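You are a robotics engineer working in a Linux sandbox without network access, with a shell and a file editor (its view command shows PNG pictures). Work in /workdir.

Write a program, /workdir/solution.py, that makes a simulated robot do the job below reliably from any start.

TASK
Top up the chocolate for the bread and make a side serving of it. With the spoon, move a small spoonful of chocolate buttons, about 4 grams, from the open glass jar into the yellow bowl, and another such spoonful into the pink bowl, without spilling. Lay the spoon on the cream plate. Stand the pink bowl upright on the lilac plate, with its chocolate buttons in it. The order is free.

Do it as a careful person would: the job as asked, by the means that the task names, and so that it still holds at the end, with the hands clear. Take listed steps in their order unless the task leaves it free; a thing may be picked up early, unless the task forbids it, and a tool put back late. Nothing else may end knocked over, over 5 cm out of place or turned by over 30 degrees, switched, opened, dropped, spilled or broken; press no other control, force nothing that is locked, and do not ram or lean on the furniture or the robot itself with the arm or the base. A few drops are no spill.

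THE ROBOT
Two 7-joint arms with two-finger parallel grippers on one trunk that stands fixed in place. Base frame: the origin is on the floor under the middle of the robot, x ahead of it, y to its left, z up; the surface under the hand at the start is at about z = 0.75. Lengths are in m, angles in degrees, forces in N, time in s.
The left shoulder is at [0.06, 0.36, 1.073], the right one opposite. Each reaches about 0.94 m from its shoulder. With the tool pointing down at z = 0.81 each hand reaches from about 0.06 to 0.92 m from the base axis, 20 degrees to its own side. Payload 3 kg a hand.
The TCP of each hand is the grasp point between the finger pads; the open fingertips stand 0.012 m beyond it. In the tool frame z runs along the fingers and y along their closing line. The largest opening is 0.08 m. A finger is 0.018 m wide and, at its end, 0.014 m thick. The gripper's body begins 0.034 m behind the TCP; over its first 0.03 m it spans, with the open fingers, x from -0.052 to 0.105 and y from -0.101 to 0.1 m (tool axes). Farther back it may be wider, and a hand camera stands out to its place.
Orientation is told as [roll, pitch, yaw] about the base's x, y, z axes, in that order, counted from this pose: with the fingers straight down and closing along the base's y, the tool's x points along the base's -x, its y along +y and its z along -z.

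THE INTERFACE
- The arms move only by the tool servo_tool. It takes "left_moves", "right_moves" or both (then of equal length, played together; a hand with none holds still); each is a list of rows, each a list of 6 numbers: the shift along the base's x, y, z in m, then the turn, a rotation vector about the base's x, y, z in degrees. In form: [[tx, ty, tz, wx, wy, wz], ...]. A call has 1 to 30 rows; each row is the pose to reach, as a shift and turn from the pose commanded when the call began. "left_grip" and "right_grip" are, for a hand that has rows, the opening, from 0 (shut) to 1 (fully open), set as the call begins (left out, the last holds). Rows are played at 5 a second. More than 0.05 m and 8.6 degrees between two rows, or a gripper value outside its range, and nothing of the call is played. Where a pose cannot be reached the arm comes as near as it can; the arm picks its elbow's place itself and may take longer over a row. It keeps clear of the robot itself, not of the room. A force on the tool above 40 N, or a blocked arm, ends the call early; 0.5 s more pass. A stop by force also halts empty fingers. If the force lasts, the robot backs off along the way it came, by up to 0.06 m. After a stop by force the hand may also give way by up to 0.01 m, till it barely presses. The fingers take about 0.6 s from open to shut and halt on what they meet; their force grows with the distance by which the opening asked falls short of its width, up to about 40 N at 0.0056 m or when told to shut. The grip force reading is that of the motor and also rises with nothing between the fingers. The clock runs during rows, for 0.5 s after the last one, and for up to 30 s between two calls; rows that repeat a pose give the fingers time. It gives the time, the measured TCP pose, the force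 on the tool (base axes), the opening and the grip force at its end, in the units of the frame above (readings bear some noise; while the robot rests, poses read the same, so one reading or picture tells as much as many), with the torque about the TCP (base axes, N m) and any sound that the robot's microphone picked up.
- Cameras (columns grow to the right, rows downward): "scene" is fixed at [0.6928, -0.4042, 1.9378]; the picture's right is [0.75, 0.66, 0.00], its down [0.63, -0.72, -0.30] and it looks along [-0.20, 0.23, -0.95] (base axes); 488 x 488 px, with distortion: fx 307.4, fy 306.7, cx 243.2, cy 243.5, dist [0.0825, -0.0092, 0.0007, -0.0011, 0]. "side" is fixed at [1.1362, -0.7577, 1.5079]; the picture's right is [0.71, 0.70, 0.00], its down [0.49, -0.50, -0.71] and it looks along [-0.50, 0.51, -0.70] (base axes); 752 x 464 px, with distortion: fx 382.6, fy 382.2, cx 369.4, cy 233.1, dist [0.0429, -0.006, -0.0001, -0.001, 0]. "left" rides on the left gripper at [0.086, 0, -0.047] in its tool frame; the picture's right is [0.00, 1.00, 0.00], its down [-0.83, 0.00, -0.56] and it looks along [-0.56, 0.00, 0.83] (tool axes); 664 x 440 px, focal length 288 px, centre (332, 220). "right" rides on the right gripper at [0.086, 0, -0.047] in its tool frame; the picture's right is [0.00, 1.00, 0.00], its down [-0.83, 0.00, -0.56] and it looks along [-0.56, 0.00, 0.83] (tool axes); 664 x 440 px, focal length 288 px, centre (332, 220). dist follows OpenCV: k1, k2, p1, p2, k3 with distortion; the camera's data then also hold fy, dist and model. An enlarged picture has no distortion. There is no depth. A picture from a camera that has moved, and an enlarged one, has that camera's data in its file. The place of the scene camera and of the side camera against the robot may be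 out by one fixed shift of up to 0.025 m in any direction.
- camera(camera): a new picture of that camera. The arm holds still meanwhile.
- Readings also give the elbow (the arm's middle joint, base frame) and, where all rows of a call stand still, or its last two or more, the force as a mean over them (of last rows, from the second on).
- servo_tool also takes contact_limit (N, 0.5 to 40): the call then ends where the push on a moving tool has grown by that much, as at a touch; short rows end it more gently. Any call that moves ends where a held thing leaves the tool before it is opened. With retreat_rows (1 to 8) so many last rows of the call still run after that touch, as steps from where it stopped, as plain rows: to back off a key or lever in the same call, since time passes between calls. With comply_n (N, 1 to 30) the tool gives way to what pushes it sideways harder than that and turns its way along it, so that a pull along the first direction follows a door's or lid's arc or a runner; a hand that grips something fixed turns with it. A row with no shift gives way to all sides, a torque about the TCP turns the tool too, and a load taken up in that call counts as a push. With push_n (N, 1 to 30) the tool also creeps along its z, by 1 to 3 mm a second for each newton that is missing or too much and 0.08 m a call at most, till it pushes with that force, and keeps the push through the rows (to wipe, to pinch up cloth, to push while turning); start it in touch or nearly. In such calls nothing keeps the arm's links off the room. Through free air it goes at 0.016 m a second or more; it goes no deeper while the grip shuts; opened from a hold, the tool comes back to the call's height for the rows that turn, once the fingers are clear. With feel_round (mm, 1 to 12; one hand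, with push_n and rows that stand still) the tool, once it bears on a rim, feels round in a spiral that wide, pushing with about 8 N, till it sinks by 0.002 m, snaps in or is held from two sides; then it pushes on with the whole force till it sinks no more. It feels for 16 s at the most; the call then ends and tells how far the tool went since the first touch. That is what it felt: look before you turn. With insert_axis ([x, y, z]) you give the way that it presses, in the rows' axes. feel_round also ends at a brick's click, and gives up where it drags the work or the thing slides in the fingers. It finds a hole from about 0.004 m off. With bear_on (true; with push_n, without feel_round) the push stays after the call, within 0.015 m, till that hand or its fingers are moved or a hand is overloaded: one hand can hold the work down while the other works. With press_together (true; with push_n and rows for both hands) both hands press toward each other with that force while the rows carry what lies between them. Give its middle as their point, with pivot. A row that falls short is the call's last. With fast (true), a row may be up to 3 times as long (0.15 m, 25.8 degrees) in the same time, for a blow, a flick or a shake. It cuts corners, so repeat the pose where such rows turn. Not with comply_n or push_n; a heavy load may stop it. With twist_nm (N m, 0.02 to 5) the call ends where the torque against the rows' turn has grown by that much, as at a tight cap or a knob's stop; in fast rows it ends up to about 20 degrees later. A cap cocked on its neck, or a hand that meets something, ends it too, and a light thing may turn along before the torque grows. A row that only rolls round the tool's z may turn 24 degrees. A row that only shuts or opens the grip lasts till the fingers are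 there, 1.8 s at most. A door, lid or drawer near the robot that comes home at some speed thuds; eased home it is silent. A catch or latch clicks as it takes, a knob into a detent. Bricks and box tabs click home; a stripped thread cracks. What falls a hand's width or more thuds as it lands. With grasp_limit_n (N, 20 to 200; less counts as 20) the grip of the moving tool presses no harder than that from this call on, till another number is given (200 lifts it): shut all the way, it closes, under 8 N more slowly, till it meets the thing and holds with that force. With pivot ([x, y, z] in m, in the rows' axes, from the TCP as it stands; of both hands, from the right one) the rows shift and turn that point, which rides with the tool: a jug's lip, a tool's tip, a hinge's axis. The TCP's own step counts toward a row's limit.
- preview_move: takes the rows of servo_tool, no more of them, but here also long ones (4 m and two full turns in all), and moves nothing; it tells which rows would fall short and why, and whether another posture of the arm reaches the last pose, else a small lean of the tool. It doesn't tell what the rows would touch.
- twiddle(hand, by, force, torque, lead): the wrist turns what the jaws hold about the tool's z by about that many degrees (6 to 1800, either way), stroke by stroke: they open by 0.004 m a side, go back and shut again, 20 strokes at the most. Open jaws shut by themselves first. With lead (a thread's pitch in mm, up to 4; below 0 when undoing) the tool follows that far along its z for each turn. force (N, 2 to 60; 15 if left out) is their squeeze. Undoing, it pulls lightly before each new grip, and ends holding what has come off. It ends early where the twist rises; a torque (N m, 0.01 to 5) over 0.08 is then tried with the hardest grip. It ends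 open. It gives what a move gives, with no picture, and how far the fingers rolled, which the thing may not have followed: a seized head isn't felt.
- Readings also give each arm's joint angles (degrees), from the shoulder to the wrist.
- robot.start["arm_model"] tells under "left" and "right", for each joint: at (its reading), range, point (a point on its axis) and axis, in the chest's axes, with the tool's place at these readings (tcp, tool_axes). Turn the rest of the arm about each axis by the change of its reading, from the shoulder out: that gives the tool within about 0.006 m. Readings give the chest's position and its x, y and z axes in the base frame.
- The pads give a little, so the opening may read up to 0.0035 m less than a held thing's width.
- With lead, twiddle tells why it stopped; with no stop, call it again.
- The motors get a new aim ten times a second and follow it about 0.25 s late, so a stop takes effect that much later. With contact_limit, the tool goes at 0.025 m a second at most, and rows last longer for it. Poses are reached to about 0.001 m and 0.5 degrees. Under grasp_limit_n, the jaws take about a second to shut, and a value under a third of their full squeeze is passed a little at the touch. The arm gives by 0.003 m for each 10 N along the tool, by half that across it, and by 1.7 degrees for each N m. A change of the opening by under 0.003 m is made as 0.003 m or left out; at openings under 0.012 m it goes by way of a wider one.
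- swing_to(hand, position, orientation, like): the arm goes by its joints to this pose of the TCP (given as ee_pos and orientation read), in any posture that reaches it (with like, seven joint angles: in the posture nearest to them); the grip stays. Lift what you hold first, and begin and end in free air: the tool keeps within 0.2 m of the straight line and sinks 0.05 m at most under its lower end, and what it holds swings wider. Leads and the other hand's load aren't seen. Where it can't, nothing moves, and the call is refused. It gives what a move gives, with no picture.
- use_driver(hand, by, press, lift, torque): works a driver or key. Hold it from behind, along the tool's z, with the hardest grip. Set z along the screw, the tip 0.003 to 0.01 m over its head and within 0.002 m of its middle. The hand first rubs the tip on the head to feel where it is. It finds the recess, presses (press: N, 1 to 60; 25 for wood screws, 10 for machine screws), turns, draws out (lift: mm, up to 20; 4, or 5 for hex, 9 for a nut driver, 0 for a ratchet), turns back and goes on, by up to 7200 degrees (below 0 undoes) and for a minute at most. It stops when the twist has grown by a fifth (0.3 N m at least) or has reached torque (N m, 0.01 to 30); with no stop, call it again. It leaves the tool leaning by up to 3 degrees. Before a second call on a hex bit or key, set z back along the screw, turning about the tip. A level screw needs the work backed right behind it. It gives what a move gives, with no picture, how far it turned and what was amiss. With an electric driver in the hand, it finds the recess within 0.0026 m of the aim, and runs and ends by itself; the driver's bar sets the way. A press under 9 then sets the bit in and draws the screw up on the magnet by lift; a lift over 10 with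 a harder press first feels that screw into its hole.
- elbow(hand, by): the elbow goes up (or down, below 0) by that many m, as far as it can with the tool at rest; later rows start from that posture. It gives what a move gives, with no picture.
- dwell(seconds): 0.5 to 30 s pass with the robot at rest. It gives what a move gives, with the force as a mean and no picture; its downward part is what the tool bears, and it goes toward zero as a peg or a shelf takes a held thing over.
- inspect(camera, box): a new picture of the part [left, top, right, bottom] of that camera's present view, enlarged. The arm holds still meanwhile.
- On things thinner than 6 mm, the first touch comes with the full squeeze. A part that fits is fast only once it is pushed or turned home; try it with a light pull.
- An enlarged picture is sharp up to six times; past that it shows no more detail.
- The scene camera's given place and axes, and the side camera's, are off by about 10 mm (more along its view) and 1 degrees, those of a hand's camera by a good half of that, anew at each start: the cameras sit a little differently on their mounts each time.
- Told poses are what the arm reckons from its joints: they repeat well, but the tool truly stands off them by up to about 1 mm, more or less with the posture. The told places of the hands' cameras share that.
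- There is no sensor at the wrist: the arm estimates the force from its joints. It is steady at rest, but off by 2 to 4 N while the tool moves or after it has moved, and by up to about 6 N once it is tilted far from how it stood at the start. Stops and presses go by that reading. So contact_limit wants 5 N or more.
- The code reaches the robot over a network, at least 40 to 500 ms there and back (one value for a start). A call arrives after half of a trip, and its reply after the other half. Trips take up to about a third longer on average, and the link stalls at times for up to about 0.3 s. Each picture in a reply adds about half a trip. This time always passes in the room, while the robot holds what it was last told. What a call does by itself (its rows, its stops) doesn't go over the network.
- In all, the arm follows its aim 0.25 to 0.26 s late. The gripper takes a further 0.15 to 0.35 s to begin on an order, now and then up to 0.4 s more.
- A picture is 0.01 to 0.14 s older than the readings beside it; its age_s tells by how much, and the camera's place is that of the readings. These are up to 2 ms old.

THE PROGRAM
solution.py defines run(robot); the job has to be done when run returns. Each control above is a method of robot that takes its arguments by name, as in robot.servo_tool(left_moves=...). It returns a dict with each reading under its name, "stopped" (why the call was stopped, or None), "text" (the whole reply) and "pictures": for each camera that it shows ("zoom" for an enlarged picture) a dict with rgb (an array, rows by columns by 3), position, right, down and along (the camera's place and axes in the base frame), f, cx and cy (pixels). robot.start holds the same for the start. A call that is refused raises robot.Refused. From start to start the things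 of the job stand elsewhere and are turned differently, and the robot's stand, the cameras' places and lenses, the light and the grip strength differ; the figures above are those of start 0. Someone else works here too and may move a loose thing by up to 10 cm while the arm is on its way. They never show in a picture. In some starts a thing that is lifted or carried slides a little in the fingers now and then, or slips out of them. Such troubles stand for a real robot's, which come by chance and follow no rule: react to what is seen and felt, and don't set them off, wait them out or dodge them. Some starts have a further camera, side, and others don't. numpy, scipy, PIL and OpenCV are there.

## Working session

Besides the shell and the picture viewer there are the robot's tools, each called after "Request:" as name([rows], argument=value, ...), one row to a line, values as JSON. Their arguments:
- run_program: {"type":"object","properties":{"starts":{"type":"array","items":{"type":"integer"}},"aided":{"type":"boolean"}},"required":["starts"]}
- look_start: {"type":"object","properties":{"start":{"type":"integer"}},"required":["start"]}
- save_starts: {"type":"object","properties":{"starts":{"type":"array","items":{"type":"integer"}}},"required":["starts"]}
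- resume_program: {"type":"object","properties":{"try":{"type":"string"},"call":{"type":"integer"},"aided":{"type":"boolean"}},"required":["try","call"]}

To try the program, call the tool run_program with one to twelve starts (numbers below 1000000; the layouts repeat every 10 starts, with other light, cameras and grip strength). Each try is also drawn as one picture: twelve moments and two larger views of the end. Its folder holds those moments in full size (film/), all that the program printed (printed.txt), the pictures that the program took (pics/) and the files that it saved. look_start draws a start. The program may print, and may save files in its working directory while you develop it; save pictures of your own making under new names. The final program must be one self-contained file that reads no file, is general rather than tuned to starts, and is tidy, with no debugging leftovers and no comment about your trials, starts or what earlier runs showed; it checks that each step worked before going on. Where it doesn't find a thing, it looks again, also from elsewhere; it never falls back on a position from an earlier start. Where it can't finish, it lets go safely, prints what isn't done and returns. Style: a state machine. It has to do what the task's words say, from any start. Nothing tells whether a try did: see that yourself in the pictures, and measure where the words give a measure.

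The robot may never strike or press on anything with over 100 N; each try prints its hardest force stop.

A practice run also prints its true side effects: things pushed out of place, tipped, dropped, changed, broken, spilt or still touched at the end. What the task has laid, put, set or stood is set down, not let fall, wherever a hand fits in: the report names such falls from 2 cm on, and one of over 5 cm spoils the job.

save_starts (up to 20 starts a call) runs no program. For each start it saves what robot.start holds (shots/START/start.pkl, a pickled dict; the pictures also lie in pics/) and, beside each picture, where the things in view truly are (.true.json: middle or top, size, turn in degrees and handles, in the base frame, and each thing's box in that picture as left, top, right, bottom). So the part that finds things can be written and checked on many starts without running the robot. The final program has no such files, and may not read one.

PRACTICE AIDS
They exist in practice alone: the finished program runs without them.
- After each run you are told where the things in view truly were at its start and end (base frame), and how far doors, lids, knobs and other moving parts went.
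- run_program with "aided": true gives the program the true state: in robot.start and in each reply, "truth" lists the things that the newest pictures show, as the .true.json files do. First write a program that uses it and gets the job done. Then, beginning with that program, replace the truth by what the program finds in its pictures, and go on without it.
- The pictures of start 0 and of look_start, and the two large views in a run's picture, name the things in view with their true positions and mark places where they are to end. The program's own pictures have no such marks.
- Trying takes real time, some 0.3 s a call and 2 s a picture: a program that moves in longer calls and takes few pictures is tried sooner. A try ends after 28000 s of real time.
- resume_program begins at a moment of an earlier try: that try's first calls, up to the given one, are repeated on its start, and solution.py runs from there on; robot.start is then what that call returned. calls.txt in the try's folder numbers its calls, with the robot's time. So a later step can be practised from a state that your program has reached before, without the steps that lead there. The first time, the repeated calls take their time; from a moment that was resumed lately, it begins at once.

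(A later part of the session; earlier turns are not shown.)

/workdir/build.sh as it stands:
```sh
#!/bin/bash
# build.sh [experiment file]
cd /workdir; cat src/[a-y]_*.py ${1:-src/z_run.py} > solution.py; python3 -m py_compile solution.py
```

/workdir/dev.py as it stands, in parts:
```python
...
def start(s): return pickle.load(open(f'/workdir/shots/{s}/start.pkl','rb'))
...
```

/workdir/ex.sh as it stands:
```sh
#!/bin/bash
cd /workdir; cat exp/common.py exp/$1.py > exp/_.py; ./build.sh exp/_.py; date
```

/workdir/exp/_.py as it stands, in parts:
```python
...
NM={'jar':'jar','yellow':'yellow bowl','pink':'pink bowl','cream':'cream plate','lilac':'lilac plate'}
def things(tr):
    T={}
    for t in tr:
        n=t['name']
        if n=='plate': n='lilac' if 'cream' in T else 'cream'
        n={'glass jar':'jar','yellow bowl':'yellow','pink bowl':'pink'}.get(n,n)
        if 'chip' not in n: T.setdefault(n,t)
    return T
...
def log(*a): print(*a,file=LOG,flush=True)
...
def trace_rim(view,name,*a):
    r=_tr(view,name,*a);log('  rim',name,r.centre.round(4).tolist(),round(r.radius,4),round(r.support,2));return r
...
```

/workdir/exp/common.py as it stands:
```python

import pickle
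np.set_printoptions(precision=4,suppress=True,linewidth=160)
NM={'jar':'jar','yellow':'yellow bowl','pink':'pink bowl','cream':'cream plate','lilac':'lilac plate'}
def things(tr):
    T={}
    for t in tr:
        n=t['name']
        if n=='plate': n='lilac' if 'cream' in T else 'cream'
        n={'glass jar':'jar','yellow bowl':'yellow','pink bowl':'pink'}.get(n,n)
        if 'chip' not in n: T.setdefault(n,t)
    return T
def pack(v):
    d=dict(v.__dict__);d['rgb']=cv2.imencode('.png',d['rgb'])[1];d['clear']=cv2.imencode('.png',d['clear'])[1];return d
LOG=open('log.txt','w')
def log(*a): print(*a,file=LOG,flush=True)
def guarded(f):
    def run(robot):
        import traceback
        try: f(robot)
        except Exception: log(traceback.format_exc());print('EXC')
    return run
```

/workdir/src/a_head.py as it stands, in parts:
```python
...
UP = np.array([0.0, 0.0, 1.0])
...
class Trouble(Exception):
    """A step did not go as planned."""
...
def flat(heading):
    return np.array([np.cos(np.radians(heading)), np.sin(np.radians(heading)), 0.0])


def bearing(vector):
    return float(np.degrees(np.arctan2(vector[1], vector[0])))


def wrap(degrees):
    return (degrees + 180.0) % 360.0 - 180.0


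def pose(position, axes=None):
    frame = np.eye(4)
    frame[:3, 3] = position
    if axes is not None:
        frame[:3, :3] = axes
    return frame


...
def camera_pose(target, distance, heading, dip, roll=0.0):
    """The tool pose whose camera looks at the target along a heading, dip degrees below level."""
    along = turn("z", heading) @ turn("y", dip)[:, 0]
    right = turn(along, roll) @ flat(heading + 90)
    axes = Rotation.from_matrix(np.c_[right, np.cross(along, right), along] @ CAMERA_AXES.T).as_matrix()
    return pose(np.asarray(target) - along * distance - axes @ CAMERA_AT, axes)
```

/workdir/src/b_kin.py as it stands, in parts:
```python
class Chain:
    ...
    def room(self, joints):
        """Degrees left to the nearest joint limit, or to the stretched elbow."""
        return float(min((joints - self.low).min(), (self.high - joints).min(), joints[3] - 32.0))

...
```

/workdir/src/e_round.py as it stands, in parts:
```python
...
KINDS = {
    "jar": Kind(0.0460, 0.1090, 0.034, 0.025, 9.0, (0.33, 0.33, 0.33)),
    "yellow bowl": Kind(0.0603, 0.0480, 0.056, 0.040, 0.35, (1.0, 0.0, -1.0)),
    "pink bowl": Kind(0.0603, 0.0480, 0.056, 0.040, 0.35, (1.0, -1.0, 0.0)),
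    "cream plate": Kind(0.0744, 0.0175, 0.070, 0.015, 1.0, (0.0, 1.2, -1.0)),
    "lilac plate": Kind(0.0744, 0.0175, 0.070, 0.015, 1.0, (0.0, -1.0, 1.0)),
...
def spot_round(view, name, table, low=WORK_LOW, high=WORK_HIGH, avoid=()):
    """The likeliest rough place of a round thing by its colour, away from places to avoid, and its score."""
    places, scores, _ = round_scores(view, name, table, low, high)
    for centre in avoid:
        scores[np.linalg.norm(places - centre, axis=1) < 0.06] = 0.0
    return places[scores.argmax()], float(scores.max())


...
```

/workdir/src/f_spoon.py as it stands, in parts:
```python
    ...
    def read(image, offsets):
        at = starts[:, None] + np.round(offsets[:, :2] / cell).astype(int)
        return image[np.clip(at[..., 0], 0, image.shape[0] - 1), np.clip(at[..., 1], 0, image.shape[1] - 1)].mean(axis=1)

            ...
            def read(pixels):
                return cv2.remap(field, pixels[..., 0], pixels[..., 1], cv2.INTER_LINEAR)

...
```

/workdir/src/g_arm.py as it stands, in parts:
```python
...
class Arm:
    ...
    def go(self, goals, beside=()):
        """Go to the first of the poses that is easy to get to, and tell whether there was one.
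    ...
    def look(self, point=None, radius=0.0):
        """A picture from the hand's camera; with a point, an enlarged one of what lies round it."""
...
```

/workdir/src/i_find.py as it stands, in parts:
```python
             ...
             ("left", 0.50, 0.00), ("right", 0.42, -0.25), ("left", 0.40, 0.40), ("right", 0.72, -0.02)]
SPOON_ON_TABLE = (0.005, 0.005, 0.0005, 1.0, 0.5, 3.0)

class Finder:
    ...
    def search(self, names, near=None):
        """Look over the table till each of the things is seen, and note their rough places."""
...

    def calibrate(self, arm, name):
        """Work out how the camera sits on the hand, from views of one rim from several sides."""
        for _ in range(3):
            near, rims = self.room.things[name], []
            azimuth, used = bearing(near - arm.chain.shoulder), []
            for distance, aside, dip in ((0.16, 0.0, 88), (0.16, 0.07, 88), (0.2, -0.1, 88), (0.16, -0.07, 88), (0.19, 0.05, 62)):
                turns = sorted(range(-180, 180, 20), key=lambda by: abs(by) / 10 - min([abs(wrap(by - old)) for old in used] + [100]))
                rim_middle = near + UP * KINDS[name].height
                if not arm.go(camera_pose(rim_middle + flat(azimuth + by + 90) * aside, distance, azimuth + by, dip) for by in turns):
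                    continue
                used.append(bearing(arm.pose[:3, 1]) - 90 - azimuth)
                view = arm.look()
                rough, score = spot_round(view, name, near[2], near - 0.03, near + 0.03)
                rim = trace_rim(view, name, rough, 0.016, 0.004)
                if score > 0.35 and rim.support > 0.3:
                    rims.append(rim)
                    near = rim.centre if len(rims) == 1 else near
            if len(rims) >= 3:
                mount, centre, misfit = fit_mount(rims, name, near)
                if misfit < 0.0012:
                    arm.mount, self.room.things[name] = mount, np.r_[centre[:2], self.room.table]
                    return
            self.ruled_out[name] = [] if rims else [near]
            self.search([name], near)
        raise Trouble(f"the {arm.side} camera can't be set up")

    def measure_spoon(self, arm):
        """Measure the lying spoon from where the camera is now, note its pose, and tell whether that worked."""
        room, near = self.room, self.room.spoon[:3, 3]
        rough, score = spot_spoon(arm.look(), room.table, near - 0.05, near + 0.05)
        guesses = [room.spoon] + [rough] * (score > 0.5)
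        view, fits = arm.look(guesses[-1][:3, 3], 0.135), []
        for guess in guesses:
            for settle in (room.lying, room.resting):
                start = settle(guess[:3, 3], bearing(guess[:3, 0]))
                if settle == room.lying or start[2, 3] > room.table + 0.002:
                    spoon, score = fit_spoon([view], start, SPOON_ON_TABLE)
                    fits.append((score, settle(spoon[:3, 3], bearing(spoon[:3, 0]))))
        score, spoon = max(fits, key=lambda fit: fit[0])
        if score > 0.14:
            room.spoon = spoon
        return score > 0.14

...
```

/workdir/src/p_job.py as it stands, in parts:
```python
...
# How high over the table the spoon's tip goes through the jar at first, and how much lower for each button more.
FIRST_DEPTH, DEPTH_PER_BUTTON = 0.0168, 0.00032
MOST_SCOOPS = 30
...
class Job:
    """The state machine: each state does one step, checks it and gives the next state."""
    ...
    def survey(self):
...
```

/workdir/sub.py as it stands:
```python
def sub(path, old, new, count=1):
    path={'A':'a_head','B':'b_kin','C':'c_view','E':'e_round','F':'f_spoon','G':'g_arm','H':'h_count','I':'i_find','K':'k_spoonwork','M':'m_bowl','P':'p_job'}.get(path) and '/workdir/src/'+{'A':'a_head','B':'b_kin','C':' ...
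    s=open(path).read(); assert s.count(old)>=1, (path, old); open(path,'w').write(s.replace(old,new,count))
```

```bash
cd /workdir && python - <<'E'
from sub import sub
s=open('src/i_find.py').read()
a=s.index('    def calibrate(');b=s.index('    def measure_spoon(')
s=s[:a]+'''    def views_round(self, arm, name):
        """Close views of a round thing from several sides, each with the thing's rough place in it."""
        near, used = self.room.things[name], []
        azimuth, rim_middle = bearing(near - arm.chain.shoulder), near + UP * KINDS[name].height
        for distance, aside, dip in CALIBRATION_SIGHTS:
            turns = sorted(range(-180, 180, 20),
                           key=lambda by: abs(by) / 10 - min([abs(wrap(by - old)) for old in used] + [100]))
            if arm.go(camera_pose(rim_middle + flat(azimuth + by + 90) * aside, distance, azimuth + by, dip) for by in turns):
                used.append(bearing(arm.pose[:3, 1]) - 90 - azimuth)
                view = arm.look()
                rough, score = spot_round(view, name, near[2], near - 0.035, near + 0.035)
                if score > 0.35:
                    yield view, rough

    def calibrate(self, arm, name):
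        """Work out how the camera sits on the hand, from views of one rim."""
        for _ in range(3):
            centre, sights = self.room.things[name], list(self.views_round(arm, name))
            rims = [trace_rim(view, name, rough, 0.016, 0.16 * KINDS[name].radius) for view, rough in sights]
            for last in (False, False, True):
                rims = [rim for rim in rims if rim.support > 0.3]
                if len(rims) < 3:
                    break
                mount, centre, misfit = fit_mount(rims, name, centre)
                if last and misfit < 0.0012:
                    arm.mount, self.room.things[name] = mount, np.r_[centre[:2], self.room.table]
                    return
                for view, _ in sights:
                    view.mount(mount)
                rims = [trace_rim(view, name, centre, 0.003) for view, _ in sights]
            self.ruled_out[name] = [] if rims else [self.room.things[name]]
            self.search([name], self.room.things[name])
        raise Trouble(f"the {arm.side} camera can't be set up")

'''+s[b:]
s=s.replace('''SPOON_ON_TABLE =''','''CALIBRATION_SIGHTS = [(0.16, 0.0, 88), (0.16, 0.07, 88), (0.2, -0.1, 88), (0.16, -0.07, 88), (0.19, 0.05, 62)]
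SPOON_ON_TABLE =''')
open('src/i_find.py','w').write(s)
sub('P','FIRST_DEPTH, DEPTH_PER_BUTTON = 0.0168, 0.00032','FIRST_DEPTH, DEPTH_PER_BUTTON = 0.0175, 0.00036')
E
cat > exp/cal.py <<'E'
_fm=fit_mount
def fit_mount(rims,name,c):
    r=_fm(rims,name,c);log(' ',name[:3],[round(float(q.support),2) for q in rims],(r[0]*1000).round(1).tolist(),round(r[1][2]*1000,1),round(r[2]*1000,2));return r
@guarded
def run(robot):
    T=things(robot.start['truth']);job=Job(robot);t=__import__('time').process_time();job.survey()
    log('err',{k:((job.room.things[NM[k]][:2]-np.array(T[k]['middle'][:2]))*1000).round(1).tolist() for k in NM if k in T},round(__import__('time').process_time()-t,1))
E
./ex.sh cal
```

```text
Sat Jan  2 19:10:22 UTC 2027
```

Request:
run_program(starts=[135,108,129,112], aided=true)

```text
start 135: the program ran to its end; ended at 68 s after 43 calls; force stops 0; side effects: none; picture: runs/025_start135/film.png
truly, at the start (base frame, m): spoon middle [0.342, 0.181, 0.759], turned -79.0 degrees; glass jar middle [0.703, 0.314, 0.804], turned 52.0 degrees; yellow bowl middle [0.61, 0.012, 0.775], turned 59.0 degrees; pink bowl middle [0.388, -0.092, 0.775], turned -95.0 degrees; plate middle [0.458, -0.313, 0.759], turned 154.0 degrees; plate middle [0.767, -0.453, 0.759], turned 3.0 degrees; chocolate chip middle [0.74, 0.073, 0.777], turned -166.0 degrees; chocolate chip middle [0.756, 0.078, 0.777], turned 117.0 degrees; chocolate chip middle [0.751, 0.071, 0.779], turned -147.0 degrees; chocolate chip middle [0.772, 0.086, 0.777], turned 97.0 degrees; chocolate chip middle [0.763, 0.068, 0.777], turned 141.0 degrees; chocolate chip middle [0.753, 0.056, 0.777], turned 18.0 degrees; chocolate chip middle [0.742, 0.047, 0.777], turned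 84.0 degrees; chocolate chip middle [0.773, 0.067, 0.779], turned 137.0 degrees; chocolate chip middle [0.725, 0.058, 0.766], turned 155.0 degrees; chocolate chip middle [0.773, 0.111, 0.765], turned 127.0 degrees
truly, at the end (base frame, m): spoon middle [0.342, 0.181, 0.759], turned -79.0 degrees; glass jar middle [0.703, 0.314, 0.804], turned 52.0 degrees; yellow bowl middle [0.61, 0.012, 0.775], turned 59.0 degrees; pink bowl middle [0.388, -0.092, 0.775], turned -95.0 degrees; plate middle [0.458, -0.313, 0.759], turned 154.0 degrees; plate middle [0.767, -0.453, 0.759], turned 3.0 degrees; chocolate chip middle [0.726, -0.103, 0.765], turned -29.0 degrees; chocolate chip middle [0.597, -0.016, 0.76], turned 115.0 degrees; chocolate chip middle [0.755, -0.105, 0.777], turned 10.0 degrees; chocolate chip middle [0.616, -0.01, 0.76], turned 124.0 degrees; chocolate chip middle [0.628, -0.011, 0.76], turned 99.0 degrees; chocolate chip middle [0.594, 0.003, 0.759], turned 59.0 degrees; chocolate chip middle [0.766, -0.104, 0.777], turned 96.0 degrees; chocolate chip middle [0.774, -0.111, 0.779], turned -80.0 degrees; chocolate chip middle [0.785, -0.122, 0.777], turned -63.0 degrees; chocolate chip middle [0.763, -0.09, 0.777], turned 98.0 degrees
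EXC

start 108: the program ran to its end; ended at 71 s after 42 calls; force stops 0; side effects: none; picture: runs/025_start108/film.png
truly, at the start (base frame, m): spoon middle [0.373, 0.258, 0.759], turned 49.0 degrees; glass jar middle [0.582, 0.299, 0.804], turned -87.0 degrees; yellow bowl middle [0.556, -0.014, 0.775], turned -90.0 degrees; pink bowl middle [0.293, -0.049, 0.775], turned -49.0 degrees; plate middle [0.4, -0.367, 0.759], turned 43.0 degrees; plate middle [0.81, -0.365, 0.759], turned -64.0 degrees; chocolate chip middle [0.69, 0.073, 0.777], turned -166.0 degrees; chocolate chip middle [0.701, 0.071, 0.779], turned -147.0 degrees; chocolate chip middle [0.706, 0.078, 0.777], turned 117.0 degrees; chocolate chip middle [0.692, 0.047, 0.777], turned 84.0 degrees; chocolate chip middle [0.675, 0.058, 0.766], turned 155.0 degrees; chocolate chip middle [0.703, 0.056, 0.777], turned 18.0 degrees; chocolate chip middle [0.713, 0.068, 0.777], turned 141.0 degrees; chocolate chip middle [0.722, 0.086, 0.777], turned 97.0 degrees; chocolate chip middle [0.675, 0.047, 0.766], turned -94.0 degrees; chocolate chip middle [0.723, 0.067, 0.779], turned 137.0 degrees
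truly, at the end (base frame, m): spoon middle [0.373, 0.258, 0.759], turned 49.0 degrees; glass jar middle [0.582, 0.299, 0.804], turned -87.0 degrees; yellow bowl middle [0.556, -0.014, 0.775], turned -90.0 degrees; pink bowl middle [0.293, -0.049, 0.775], turned -49.0 degrees; plate middle [0.4, -0.367, 0.759], turned 43.0 degrees; plate middle [0.81, -0.365, 0.759], turned -64.0 degrees; lid middle [0.8, 0.45, 0.763], turned -90.0 degrees; chocolate chip middle [0.723, 0.111, 0.765], turned 127.0 degrees; chocolate chip middle [0.74, 0.111, 0.765], turned -63.0 degrees; chocolate chip middle [0.722, 0.086, 0.777], turned 97.0 degrees; chocolate chip middle [0.706, 0.078, 0.777], turned 117.0 degrees; chocolate chip middle [0.69, 0.073, 0.777], turned -166.0 degrees; chocolate chip middle [0.701, 0.071, 0.779], turned -147.0 degrees; chocolate chip middle [0.713, 0.068, 0.777], turned 141.0 degrees; chocolate chip middle [0.758, 0.084, 0.776], turned -46.0 degrees; chocolate chip middle [0.723, 0.067, 0.779], turned 137.0 degrees
EXC

start 129: the program ran to its end; ended at 65 s after 41 calls; force stops 0; side effects: none; picture: runs/025_start129/film.png
truly, at the start (base frame, m): spoon middle [0.317, 0.321, 0.759], turned 104.0 degrees; glass jar middle [0.592, 0.412, 0.804], turned 34.0 degrees; yellow bowl middle [0.454, -0.023, 0.775], turned 88.0 degrees; pink bowl middle [0.409, 0.129, 0.775], turned 179.0 degrees; plate middle [0.34, -0.28, 0.759], turned 37.0 degrees; plate middle [0.634, -0.408, 0.759], turned -52.0 degrees; chocolate chip middle [0.492, -0.014, 0.767], turned 51.0 degrees; chocolate chip middle [0.457, -0.054, 0.76], turned 145.0 degrees; chocolate chip middle [0.482, -0.003, 0.773], turned 153.0 degrees; chocolate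 chip middle [0.481, -0.035, 0.76], turned 128.0 degrees; chocolate chip middle [0.476, -0.011, 0.769], turned -116.0 degrees; chocolate chip middle [0.47, -0.039, 0.76], turned 153.0 degrees; chocolate chip middle [0.483, -0.016, 0.764], turned 160.0 degrees; chocolate chip middle [0.483, -0.024, 0.76], turned -7.0 degrees; chocolate chip middle [0.676, -0.103, 0.765], turned -29.0 degrees; chocolate chip middle [0.485, -0.009, 0.76], turned -31.0 degrees
truly, at the end (base frame, m): spoon middle [0.317, 0.321, 0.759], turned 104.0 degrees; glass jar middle [0.592, 0.412, 0.804], turned 34.0 degrees; yellow bowl middle [0.454, -0.023, 0.775], turned 88.0 degrees; pink bowl middle [0.409, 0.129, 0.775], turned 179.0 degrees; plate middle [0.34, -0.28, 0.759], turned 37.0 degrees; plate middle [0.634, -0.408, 0.759], turned -52.0 degrees; chocolate chip middle [0.444, -0.039, 0.759], turned 88.0 degrees; chocolate chip middle [0.436, -0.023, 0.759], turned 29.0 degrees; chocolate chip middle [0.481, -0.035, 0.76], turned 128.0 degrees; chocolate chip middle [0.458, -0.025, 0.759], turned 0.0 degrees; chocolate chip middle [0.448, -0.017, 0.759], turned 85.0 degrees; chocolate chip middle [0.455, -0.002, 0.759], turned 50.0 degrees; chocolate chip middle [0.676, -0.103, 0.765], turned -29.0 degrees; chocolate chip middle [0.705, -0.105, 0.777], turned 10.0 degrees; chocolate chip middle [0.697, -0.07, 0.777], turned 155.0 degrees; chocolate chip middle [0.716, -0.104, 0.777], turned 96.0 degrees
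EXC

start 112: the program ran to its end; ended at 67 s after 43 calls; force stops 0; side effects: none; picture: runs/025_start112/film.png
truly, at the start (base frame, m): spoon middle [0.381, 0.19, 0.759], turned -61.0 degrees; glass jar middle [0.535, 0.208, 0.804], turned 140.0 degrees; yellow bowl middle [0.556, -0.063, 0.775], turned -90.0 degrees; pink bowl middle [0.395, -0.054, 0.775], turned -11.0 degrees; plate middle [0.453, -0.443, 0.759], turned -93.0 degrees; plate middle [0.752, -0.362, 0.759], turned -119.0 degrees; chocolate chip middle [0.676, -0.152, 0.765], turned -29.0 degrees; chocolate chip middle [0.705, -0.154, 0.777], turned 10.0 degrees; chocolate chip middle [0.528, -0.084, 0.773], turned -26.0 degrees; chocolate chip middle [0.548, -0.095, 0.76], turned -21.0 degrees; chocolate chip middle [0.724, -0.161, 0.779], turned -80.0 degrees; chocolate chip middle [0.716, -0.154, 0.777], turned 96.0 degrees; chocolate chip middle [0.535, -0.089, 0.759], turned -169.0 degrees; chocolate chip middle [0.546, -0.086, 0.762], turned 156.0 degrees; chocolate chip middle [0.735, -0.172, 0.777], turned -63.0 degrees; chocolate chip middle [0.534, -0.077, 0.769], turned 67.0 degrees
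truly, at the end (base frame, m): spoon middle [0.381, 0.19, 0.759], turned -61.0 degrees; glass jar middle [0.535, 0.208, 0.804], turned 140.0 degrees; yellow bowl middle [0.556, -0.063, 0.775], turned -90.0 degrees; pink bowl middle [0.395, -0.054, 0.775], turned -11.0 degrees; plate middle [0.453, -0.443, 0.759], turned -93.0 degrees; plate middle [0.752, -0.362, 0.759], turned -119.0 degrees; chocolate chip middle [0.676, -0.152, 0.765], turned -29.0 degrees; chocolate chip middle [0.548, -0.095, 0.76], turned -21.0 degrees; chocolate chip middle [0.528, -0.084, 0.773], turned -26.0 degrees; chocolate chip middle [0.705, -0.154, 0.777], turned 10.0 degrees; chocolate chip middle [0.535, -0.089, 0.759], turned -169.0 degrees; chocolate chip middle [0.546, -0.086, 0.762], turned 156.0 degrees; chocolate chip middle [0.724, -0.161, 0.779], turned -80.0 degrees; chocolate chip middle [0.735, -0.172, 0.777], turned -63.0 degrees; chocolate chip middle [0.555, -0.085, 0.759], turned -128.0 degrees; chocolate chip middle [0.534, -0.077, 0.769], turned 67.0 degrees
EXC
```

```bash
cd /workdir && for d in runs/025_*; do echo $d; cat $d/log.txt | cut -c1-220; done
```

```text
runs/025_start108
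  jar [0.96, 0.64, 0.68, 0.68, 0.68] [-0.1, -5.5, -0.4, 1.7, 3.1, -4.3] 750.0 0.2
  jar [0.96, 0.63, 0.69, 0.68, 0.72] [0.0, -5.4, -0.3, 1.9, 2.8, -4.5] 749.9 0.19
  jar [0.96, 0.64, 0.68, 0.68, 0.72] [0.0, -5.4, -0.3, 1.9, 2.8, -4.4] 749.9 0.19
  pin [1.0, 0.84, 0.83, 0.84, 1.0] [3.6, 0.3, -1.7, 4.4, -10.0, -5.2] 750.4 0.39
  pin [1.0, 0.85, 0.83, 0.85, 1.0] [3.6, 0.3, -1.7, 4.4, -10.2, -5.3] 750.4 0.39
  pin [1.0, 0.85, 0.83, 0.85, 1.0] [3.6, 0.3, -1.7, 4.4, -10.2, -5.3] 750.4 0.39
Traceback (most recent call last):
  File "solution.py", line 1955, in run
    try: f(robot)
         ~^^^^^^^
  File "solution.py", line 1964, in run
    log('err',{k:((job.room.things[NM[k]][:2]-np.array(T[k]['middle'][:2]))*1000).round(1).tolist() for k in NM if k in T},round(__import__('time').process_time()-t,1))
                                                       ~~~~^^^^^^^^^^
KeyError: 'middle'

runs/025_start112
  jar [1.0, 0.72, 0.75, 0.72, 0.79] [-2.1, 0.1, 2.0, 3.8, 0.3, -7.3] 750.9 0.23
  jar [1.0, 0.72, 0.77, 0.69, 0.87] [-2.1, 0.1, 2.0, 3.8, 0.2, -7.3] 750.9 0.24
  jar [1.0, 0.72, 0.75, 0.69, 0.87] [-2.1, 0.1, 2.0, 3.8, 0.2, -7.3] 750.9 0.24
  pin [1.0, 0.83, 0.84, 0.86, 0.94] [3.4, -0.2, 3.2, 0.7, 1.1, 3.5] 750.5 0.4
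  pin [1.0, 0.82, 0.84, 0.86, 0.94] [3.4, -0.2, 3.2, 0.8, 1.1, 3.6] 750.5 0.4
  pin [1.0, 0.83, 0.84, 0.86, 0.94] [3.4, -0.2, 3.2, 0.7, 1.1, 3.4] 750.5 0.4
Traceback (most recent call last):
  File "solution.py", line 1955, in run
    try: f(robot)
         ~^^^^^^^
  File "solution.py", line 1964, in run
    log('err',{k:((job.room.things[NM[k]][:2]-np.array(T[k]['middle'][:2]))*1000).round(1).tolist() for k in NM if k in T},round(__import__('time').process_time()-t,1))
                                                       ~~~~^^^^^^^^^^
KeyError: 'middle'

runs/025_start129
  jar [0.93, 0.82, 0.82, 0.87, 0.66] [5.4, 7.3, -0.6, 2.5, -3.6, 2.3] 750.7 0.28
  jar [0.93, 0.81, 0.82, 0.88, 0.63] [5.5, 7.3, -0.6, 2.4, -3.7, 2.2] 750.7 0.29
  jar [0.93, 0.81, 0.82, 0.88, 0.63] [5.5, 7.4, -0.6, 2.7, -3.7, 2.2] 750.7 0.29
  pin [1.0, 0.85, 0.87, 0.88, 0.99] [-1.7, 3.1, -0.0, -3.4, 5.6, 5.9] 750.4 0.36
  pin [1.0, 0.85, 0.87, 0.88, 0.99] [-1.7, 3.1, -0.1, -3.2, 5.6, 5.9] 750.5 0.37
  pin [1.0, 0.85, 0.87, 0.88, 1.0] [-1.7, 3.1, -0.0, -3.3, 5.7, 5.9] 750.4 0.37
Traceback (most recent call last):
  File "solution.py", line 1955, in run
    try: f(robot)
         ~^^^^^^^
  File "solution.py", line 1964, in run
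    log('err',{k:((job.room.things[NM[k]][:2]-np.array(T[k]['middle'][:2]))*1000).round(1).tolist() for k in NM if k in T},round(__import__('time').process_time()-t,1))
                                                       ~~~~^^^^^^^^^^
KeyError: 'middle'

runs/025_start135
  jar [0.95, 0.76, 0.84, 0.68, 0.78] [0.3, -1.2, -2.1, -1.3, -2.0, 0.9] 750.0 0.26
  jar [0.95, 0.76, 0.85, 0.67, 0.76] [0.4, -1.2, -2.1, -1.1, -2.3, 0.8] 750.0 0.25
  jar [0.95, 0.78, 0.83, 0.65, 0.77] [0.3, -1.2, -2.1, -1.1, -2.1, 0.7] 750.1 0.25
  pin [0.96, 0.78, 0.8, 0.82, 0.82] [3.7, -5.9, 14.6, 10.2, 2.2, -4.6] 751.5 0.39
  pin [0.96, 0.81, 0.82, 0.82, 0.91] [3.6, -5.8, 14.8, 10.8, 2.5, -4.6] 751.4 0.43
  pin [0.96, 0.81, 0.82, 0.82, 0.91] [3.6, -5.8, 14.8, 10.8, 2.5, -4.6] 751.3 0.44
Traceback (most recent call last):
  File "solution.py", line 1955, in run
    try: f(robot)
         ~^^^^^^^
  File "solution.py", line 1964, in run
    log('err',{k:((job.room.things[NM[k]][:2]-np.array(T[k]['middle'][:2]))*1000).round(1).tolist() for k in NM if k in T},round(__import__('time').process_time()-t,1))
                                                       ~~~~^^^^^^^^^^
KeyError: 'middle'
```

```bash
cd /workdir && python - <<'E'
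from sub import sub
sub('I','for last in (False, False, True):','for last in (False, True):')
E
for d in runs/019_* runs/020_* runs/022_* runs/023_*; do echo $(basename $d) fetches $(grep -c "fetch_spoon" $d/log.txt) moved $(grep -c "moved?.*True" $d/log.txt) bowl $(grep -c fetch_bowl $d/log.txt) $(grep '!!' $d/log.txt | cut -c1-70 | tr '\n' ' ') maxslip $(grep -o "slip \[.*\]" $d/log.txt | python -c "
import sys,numpy as np
A=np.array([eval(l[5:]) for l in sys.stdin] or [[0]*6]);print(np.abs(A).max(0).tolist())"); done
```

```text
019_start100 fetches 1 moved 0 bowl 1 maxslip [2.9, 0.4, 4.7, 1.7, 3.5, 0.5]
019_start102 fetches 3 moved 0 bowl 1 maxslip [0.3, 0.6, 4.1, 0.7, 2.0, 0.4]
019_start106 fetches 1 moved 0 bowl 1 maxslip [2.4, 2.5, 3.3, 1.4, 3.1, 0.5]
019_start109 fetches 3 moved 0 bowl 1 90 fetch_spoon !! Trouble('the right arm was stopped: stopped in row 4 maxslip [4.6, 2.5, 5.5, 1.9, 4.5, 0.5]
020_start101 fetches 4 moved 0 bowl 1 123 hand_over !! Trouble("the left hand didn't get hold of the spoon") 144 hand_over !! Trouble("the left hand didn't get hold of the spoon") 229 hand_over !! Trouble("the left hand didn't get hold of the spoon") 250 hand_over !! Trouble("the left hand didn't get hold of the spoon") 313 fetch_spoon !! Trouble('the right arm was stopped: stopped in row maxslip [1.7, 0.8, 6.2, 1.5, 1.4, 0.5]
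020_start103 fetches 2 moved 5 bowl 1 112 hand_over !! Trouble("the left hand didn't get hold of the spoon") 131 hand_over !! Trouble("the left hand didn't get hold of the spoon") maxslip [2.6, 1.4, 4.1, 0.5, 1.8, 0.8]
020_start104 fetches 1 moved 0 bowl 1 maxslip [0.7, 1.4, 4.1, 2.1, 2.2, 0.6]
020_start105 fetches 4 moved 0 bowl 1 113 fetch_spoon !! Trouble('the right arm was stopped: stopped in row 180 hand_over !! Trouble("the left hand didn't get hold of the spoon") 202 hand_over !! Trouble("the left hand didn't get hold of the spoon") 278 hand_over !! Trouble("the left hand didn't get hold of the spoon") 300 hand_over !! Trouble("the left hand didn't get hold of the spoon") maxslip [1.1, 1.5, 2.7, 2.0, 1.9, 0.4]
020_start107 fetches 3 moved 0 bowl 1 107 hand_over !! Trouble("the left hand didn't get hold of the spoon") 125 hand_over !! Trouble("the left hand didn't get hold of the spoon") 190 hand_over !! Trouble("the left hand didn't get hold of the spoon") 209 hand_over !! Trouble("the left hand didn't get hold of the spoon") maxslip [1.8, 1.1, 3.5, 1.1, 2.6, 0.7]
020_start108 fetches 8 moved 0 bowl 0 110 hand_over !! Trouble("the left hand didn't get hold of the spoon") 129 hand_over !! Trouble("the left hand didn't get hold of the spoon") 205 hand_over !! Trouble("the left hand didn't get hold of the spoon") 223 hand_over !! Trouble("the left hand didn't get hold of the spoon") 300 hand_over !! Trouble("the left hand didn't get hold of the spoon") 320 hand_over !! Trouble("the left hand didn't get hold of the spoon") 396 hand_over !! Trouble("the left hand didn't get hold of the spoon") 414 hand_over !! Trouble("the left hand didn't get hold of the spoon") 491 hand_over !! Trouble("the left hand didn't get hold of the spoon") 511 hand_over !! Trouble("the left hand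 didn't get hold of the spoon") 587 hand_over !! Trouble("the left hand didn't get hold of the spoon") 608 hand_over !! Trouble("the left hand didn't get hold of the spoon") 686 hand_over !! Trouble("the left hand didn't get hold of the spoon") 705 hand_over !! Trouble("the left hand didn't get hold of the spoon") 781 hand_over !! Trouble("the left hand didn't get hold of the spoon") maxslip [0, 0, 0, 0, 0, 0]
022_start110 fetches 1 moved 0 bowl 1 maxslip [1.9, 0.9, 2.8, 1.4, 2.5, 0.4]
022_start111 fetches 1 moved 0 bowl 1 maxslip [0.7, 1.8, 3.9, 0.8, 1.4, 0.7]
022_start113 fetches 1 moved 0 bowl 1 maxslip [1.1, 1.6, 3.9, 1.0, 2.3, 0.3]
022_start115 fetches 2 moved 0 bowl 1 502 lay_spoon !! Trouble('the spoon is not in the fingers') 0.0796 0.0 maxslip [1.6, 0.7, 3.7, 1.2, 3.1, 0.3]
022_start118 fetches 1 moved 0 bowl 1 maxslip [0.8, 1.5, 2.5, 2.8, 2.1, 0.3]
022_start119 fetches 2 moved 0 bowl 1 maxslip [1.3, 1.8, 4.1, 2.1, 2.5, 0.2]
023_start112 fetches 2 moved 0 bowl 1 maxslip [2.3, 2.2, 4.9, 1.0, 2.6, 0.5]
023_start114 fetches 1 moved 0 bowl 1 maxslip [0.9, 1.3, 3.8, 1.3, 2.6, 0.4]
023_start116 fetches 1 moved 0 bowl 1 maxslip [4.1, 0.4, 3.8, 2.1, 3.9, 0.6]
023_start117 fetches 1 moved 0 bowl 1 maxslip [2.3, 1.5, 4.0, 1.6, 2.9, 0.2]
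023_start120 fetches 1 moved 0 bowl 1 maxslip [1.4, 1.2, 2.5, 1.3, 2.4, 0.7]
023_start121 fetches 1 moved 0 bowl 1 maxslip [1.4, 1.2, 3.6, 1.9, 2.4, 0.7]
023_start122 fetches 2 moved 0 bowl 1 maxslip [0.8, 2.4, 3.8, 0.8, 2.2, 0.7]
023_start123 fetches 1 moved 0 bowl 1 maxslip [2.4, 0.8, 4.3, 0.5, 2.7, 0.4]
023_start125 fetches 1 moved 0 bowl 1 maxslip [2.8, 0.9, 2.3, 0.8, 2.8, 0.3]
023_start128 fetches 1 moved 0 bowl 1 maxslip [1.9, 0.6, 5.7, 2.5, 3.3, 0.3]
023_start129 fetches 2 moved 0 bowl 1 maxslip [1.2, 2.7, 4.5, 1.3, 2.3, 0.7]
023_start135 fetches 1 moved 0 bowl 1 124 survey !! Trouble("the right camera can't be set up") 0.08 0.08 maxslip [2.2, 0.9, 3.1, 1.0, 2.7, 0.3]
```

```bash
cd /workdir && ./ex.sh full && cat > sm.sh <<'E'
#!/bin/bash
cd /workdir; for d in runs/$1_*; do echo $(basename $d) f$(grep -c "fetch_spoon" $d/log.txt) m$(grep -c "moved?.*True" $d/log.txt) b$(grep -c fetch_bowl $d/log.txt) $(grep -E "pour|counts" $d/log.txt | awk '{ if($2=="pour") printf "POUR "; else printf "%s%s%s ",$2,$3,$4 }' | sed 's/\[0\] //g') $(grep -E '!!|Error' $d/log.txt | cut -c1-150 | tr '\n' ' '); done
E
chmod +x sm.sh
```

```text
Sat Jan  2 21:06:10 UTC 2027
```

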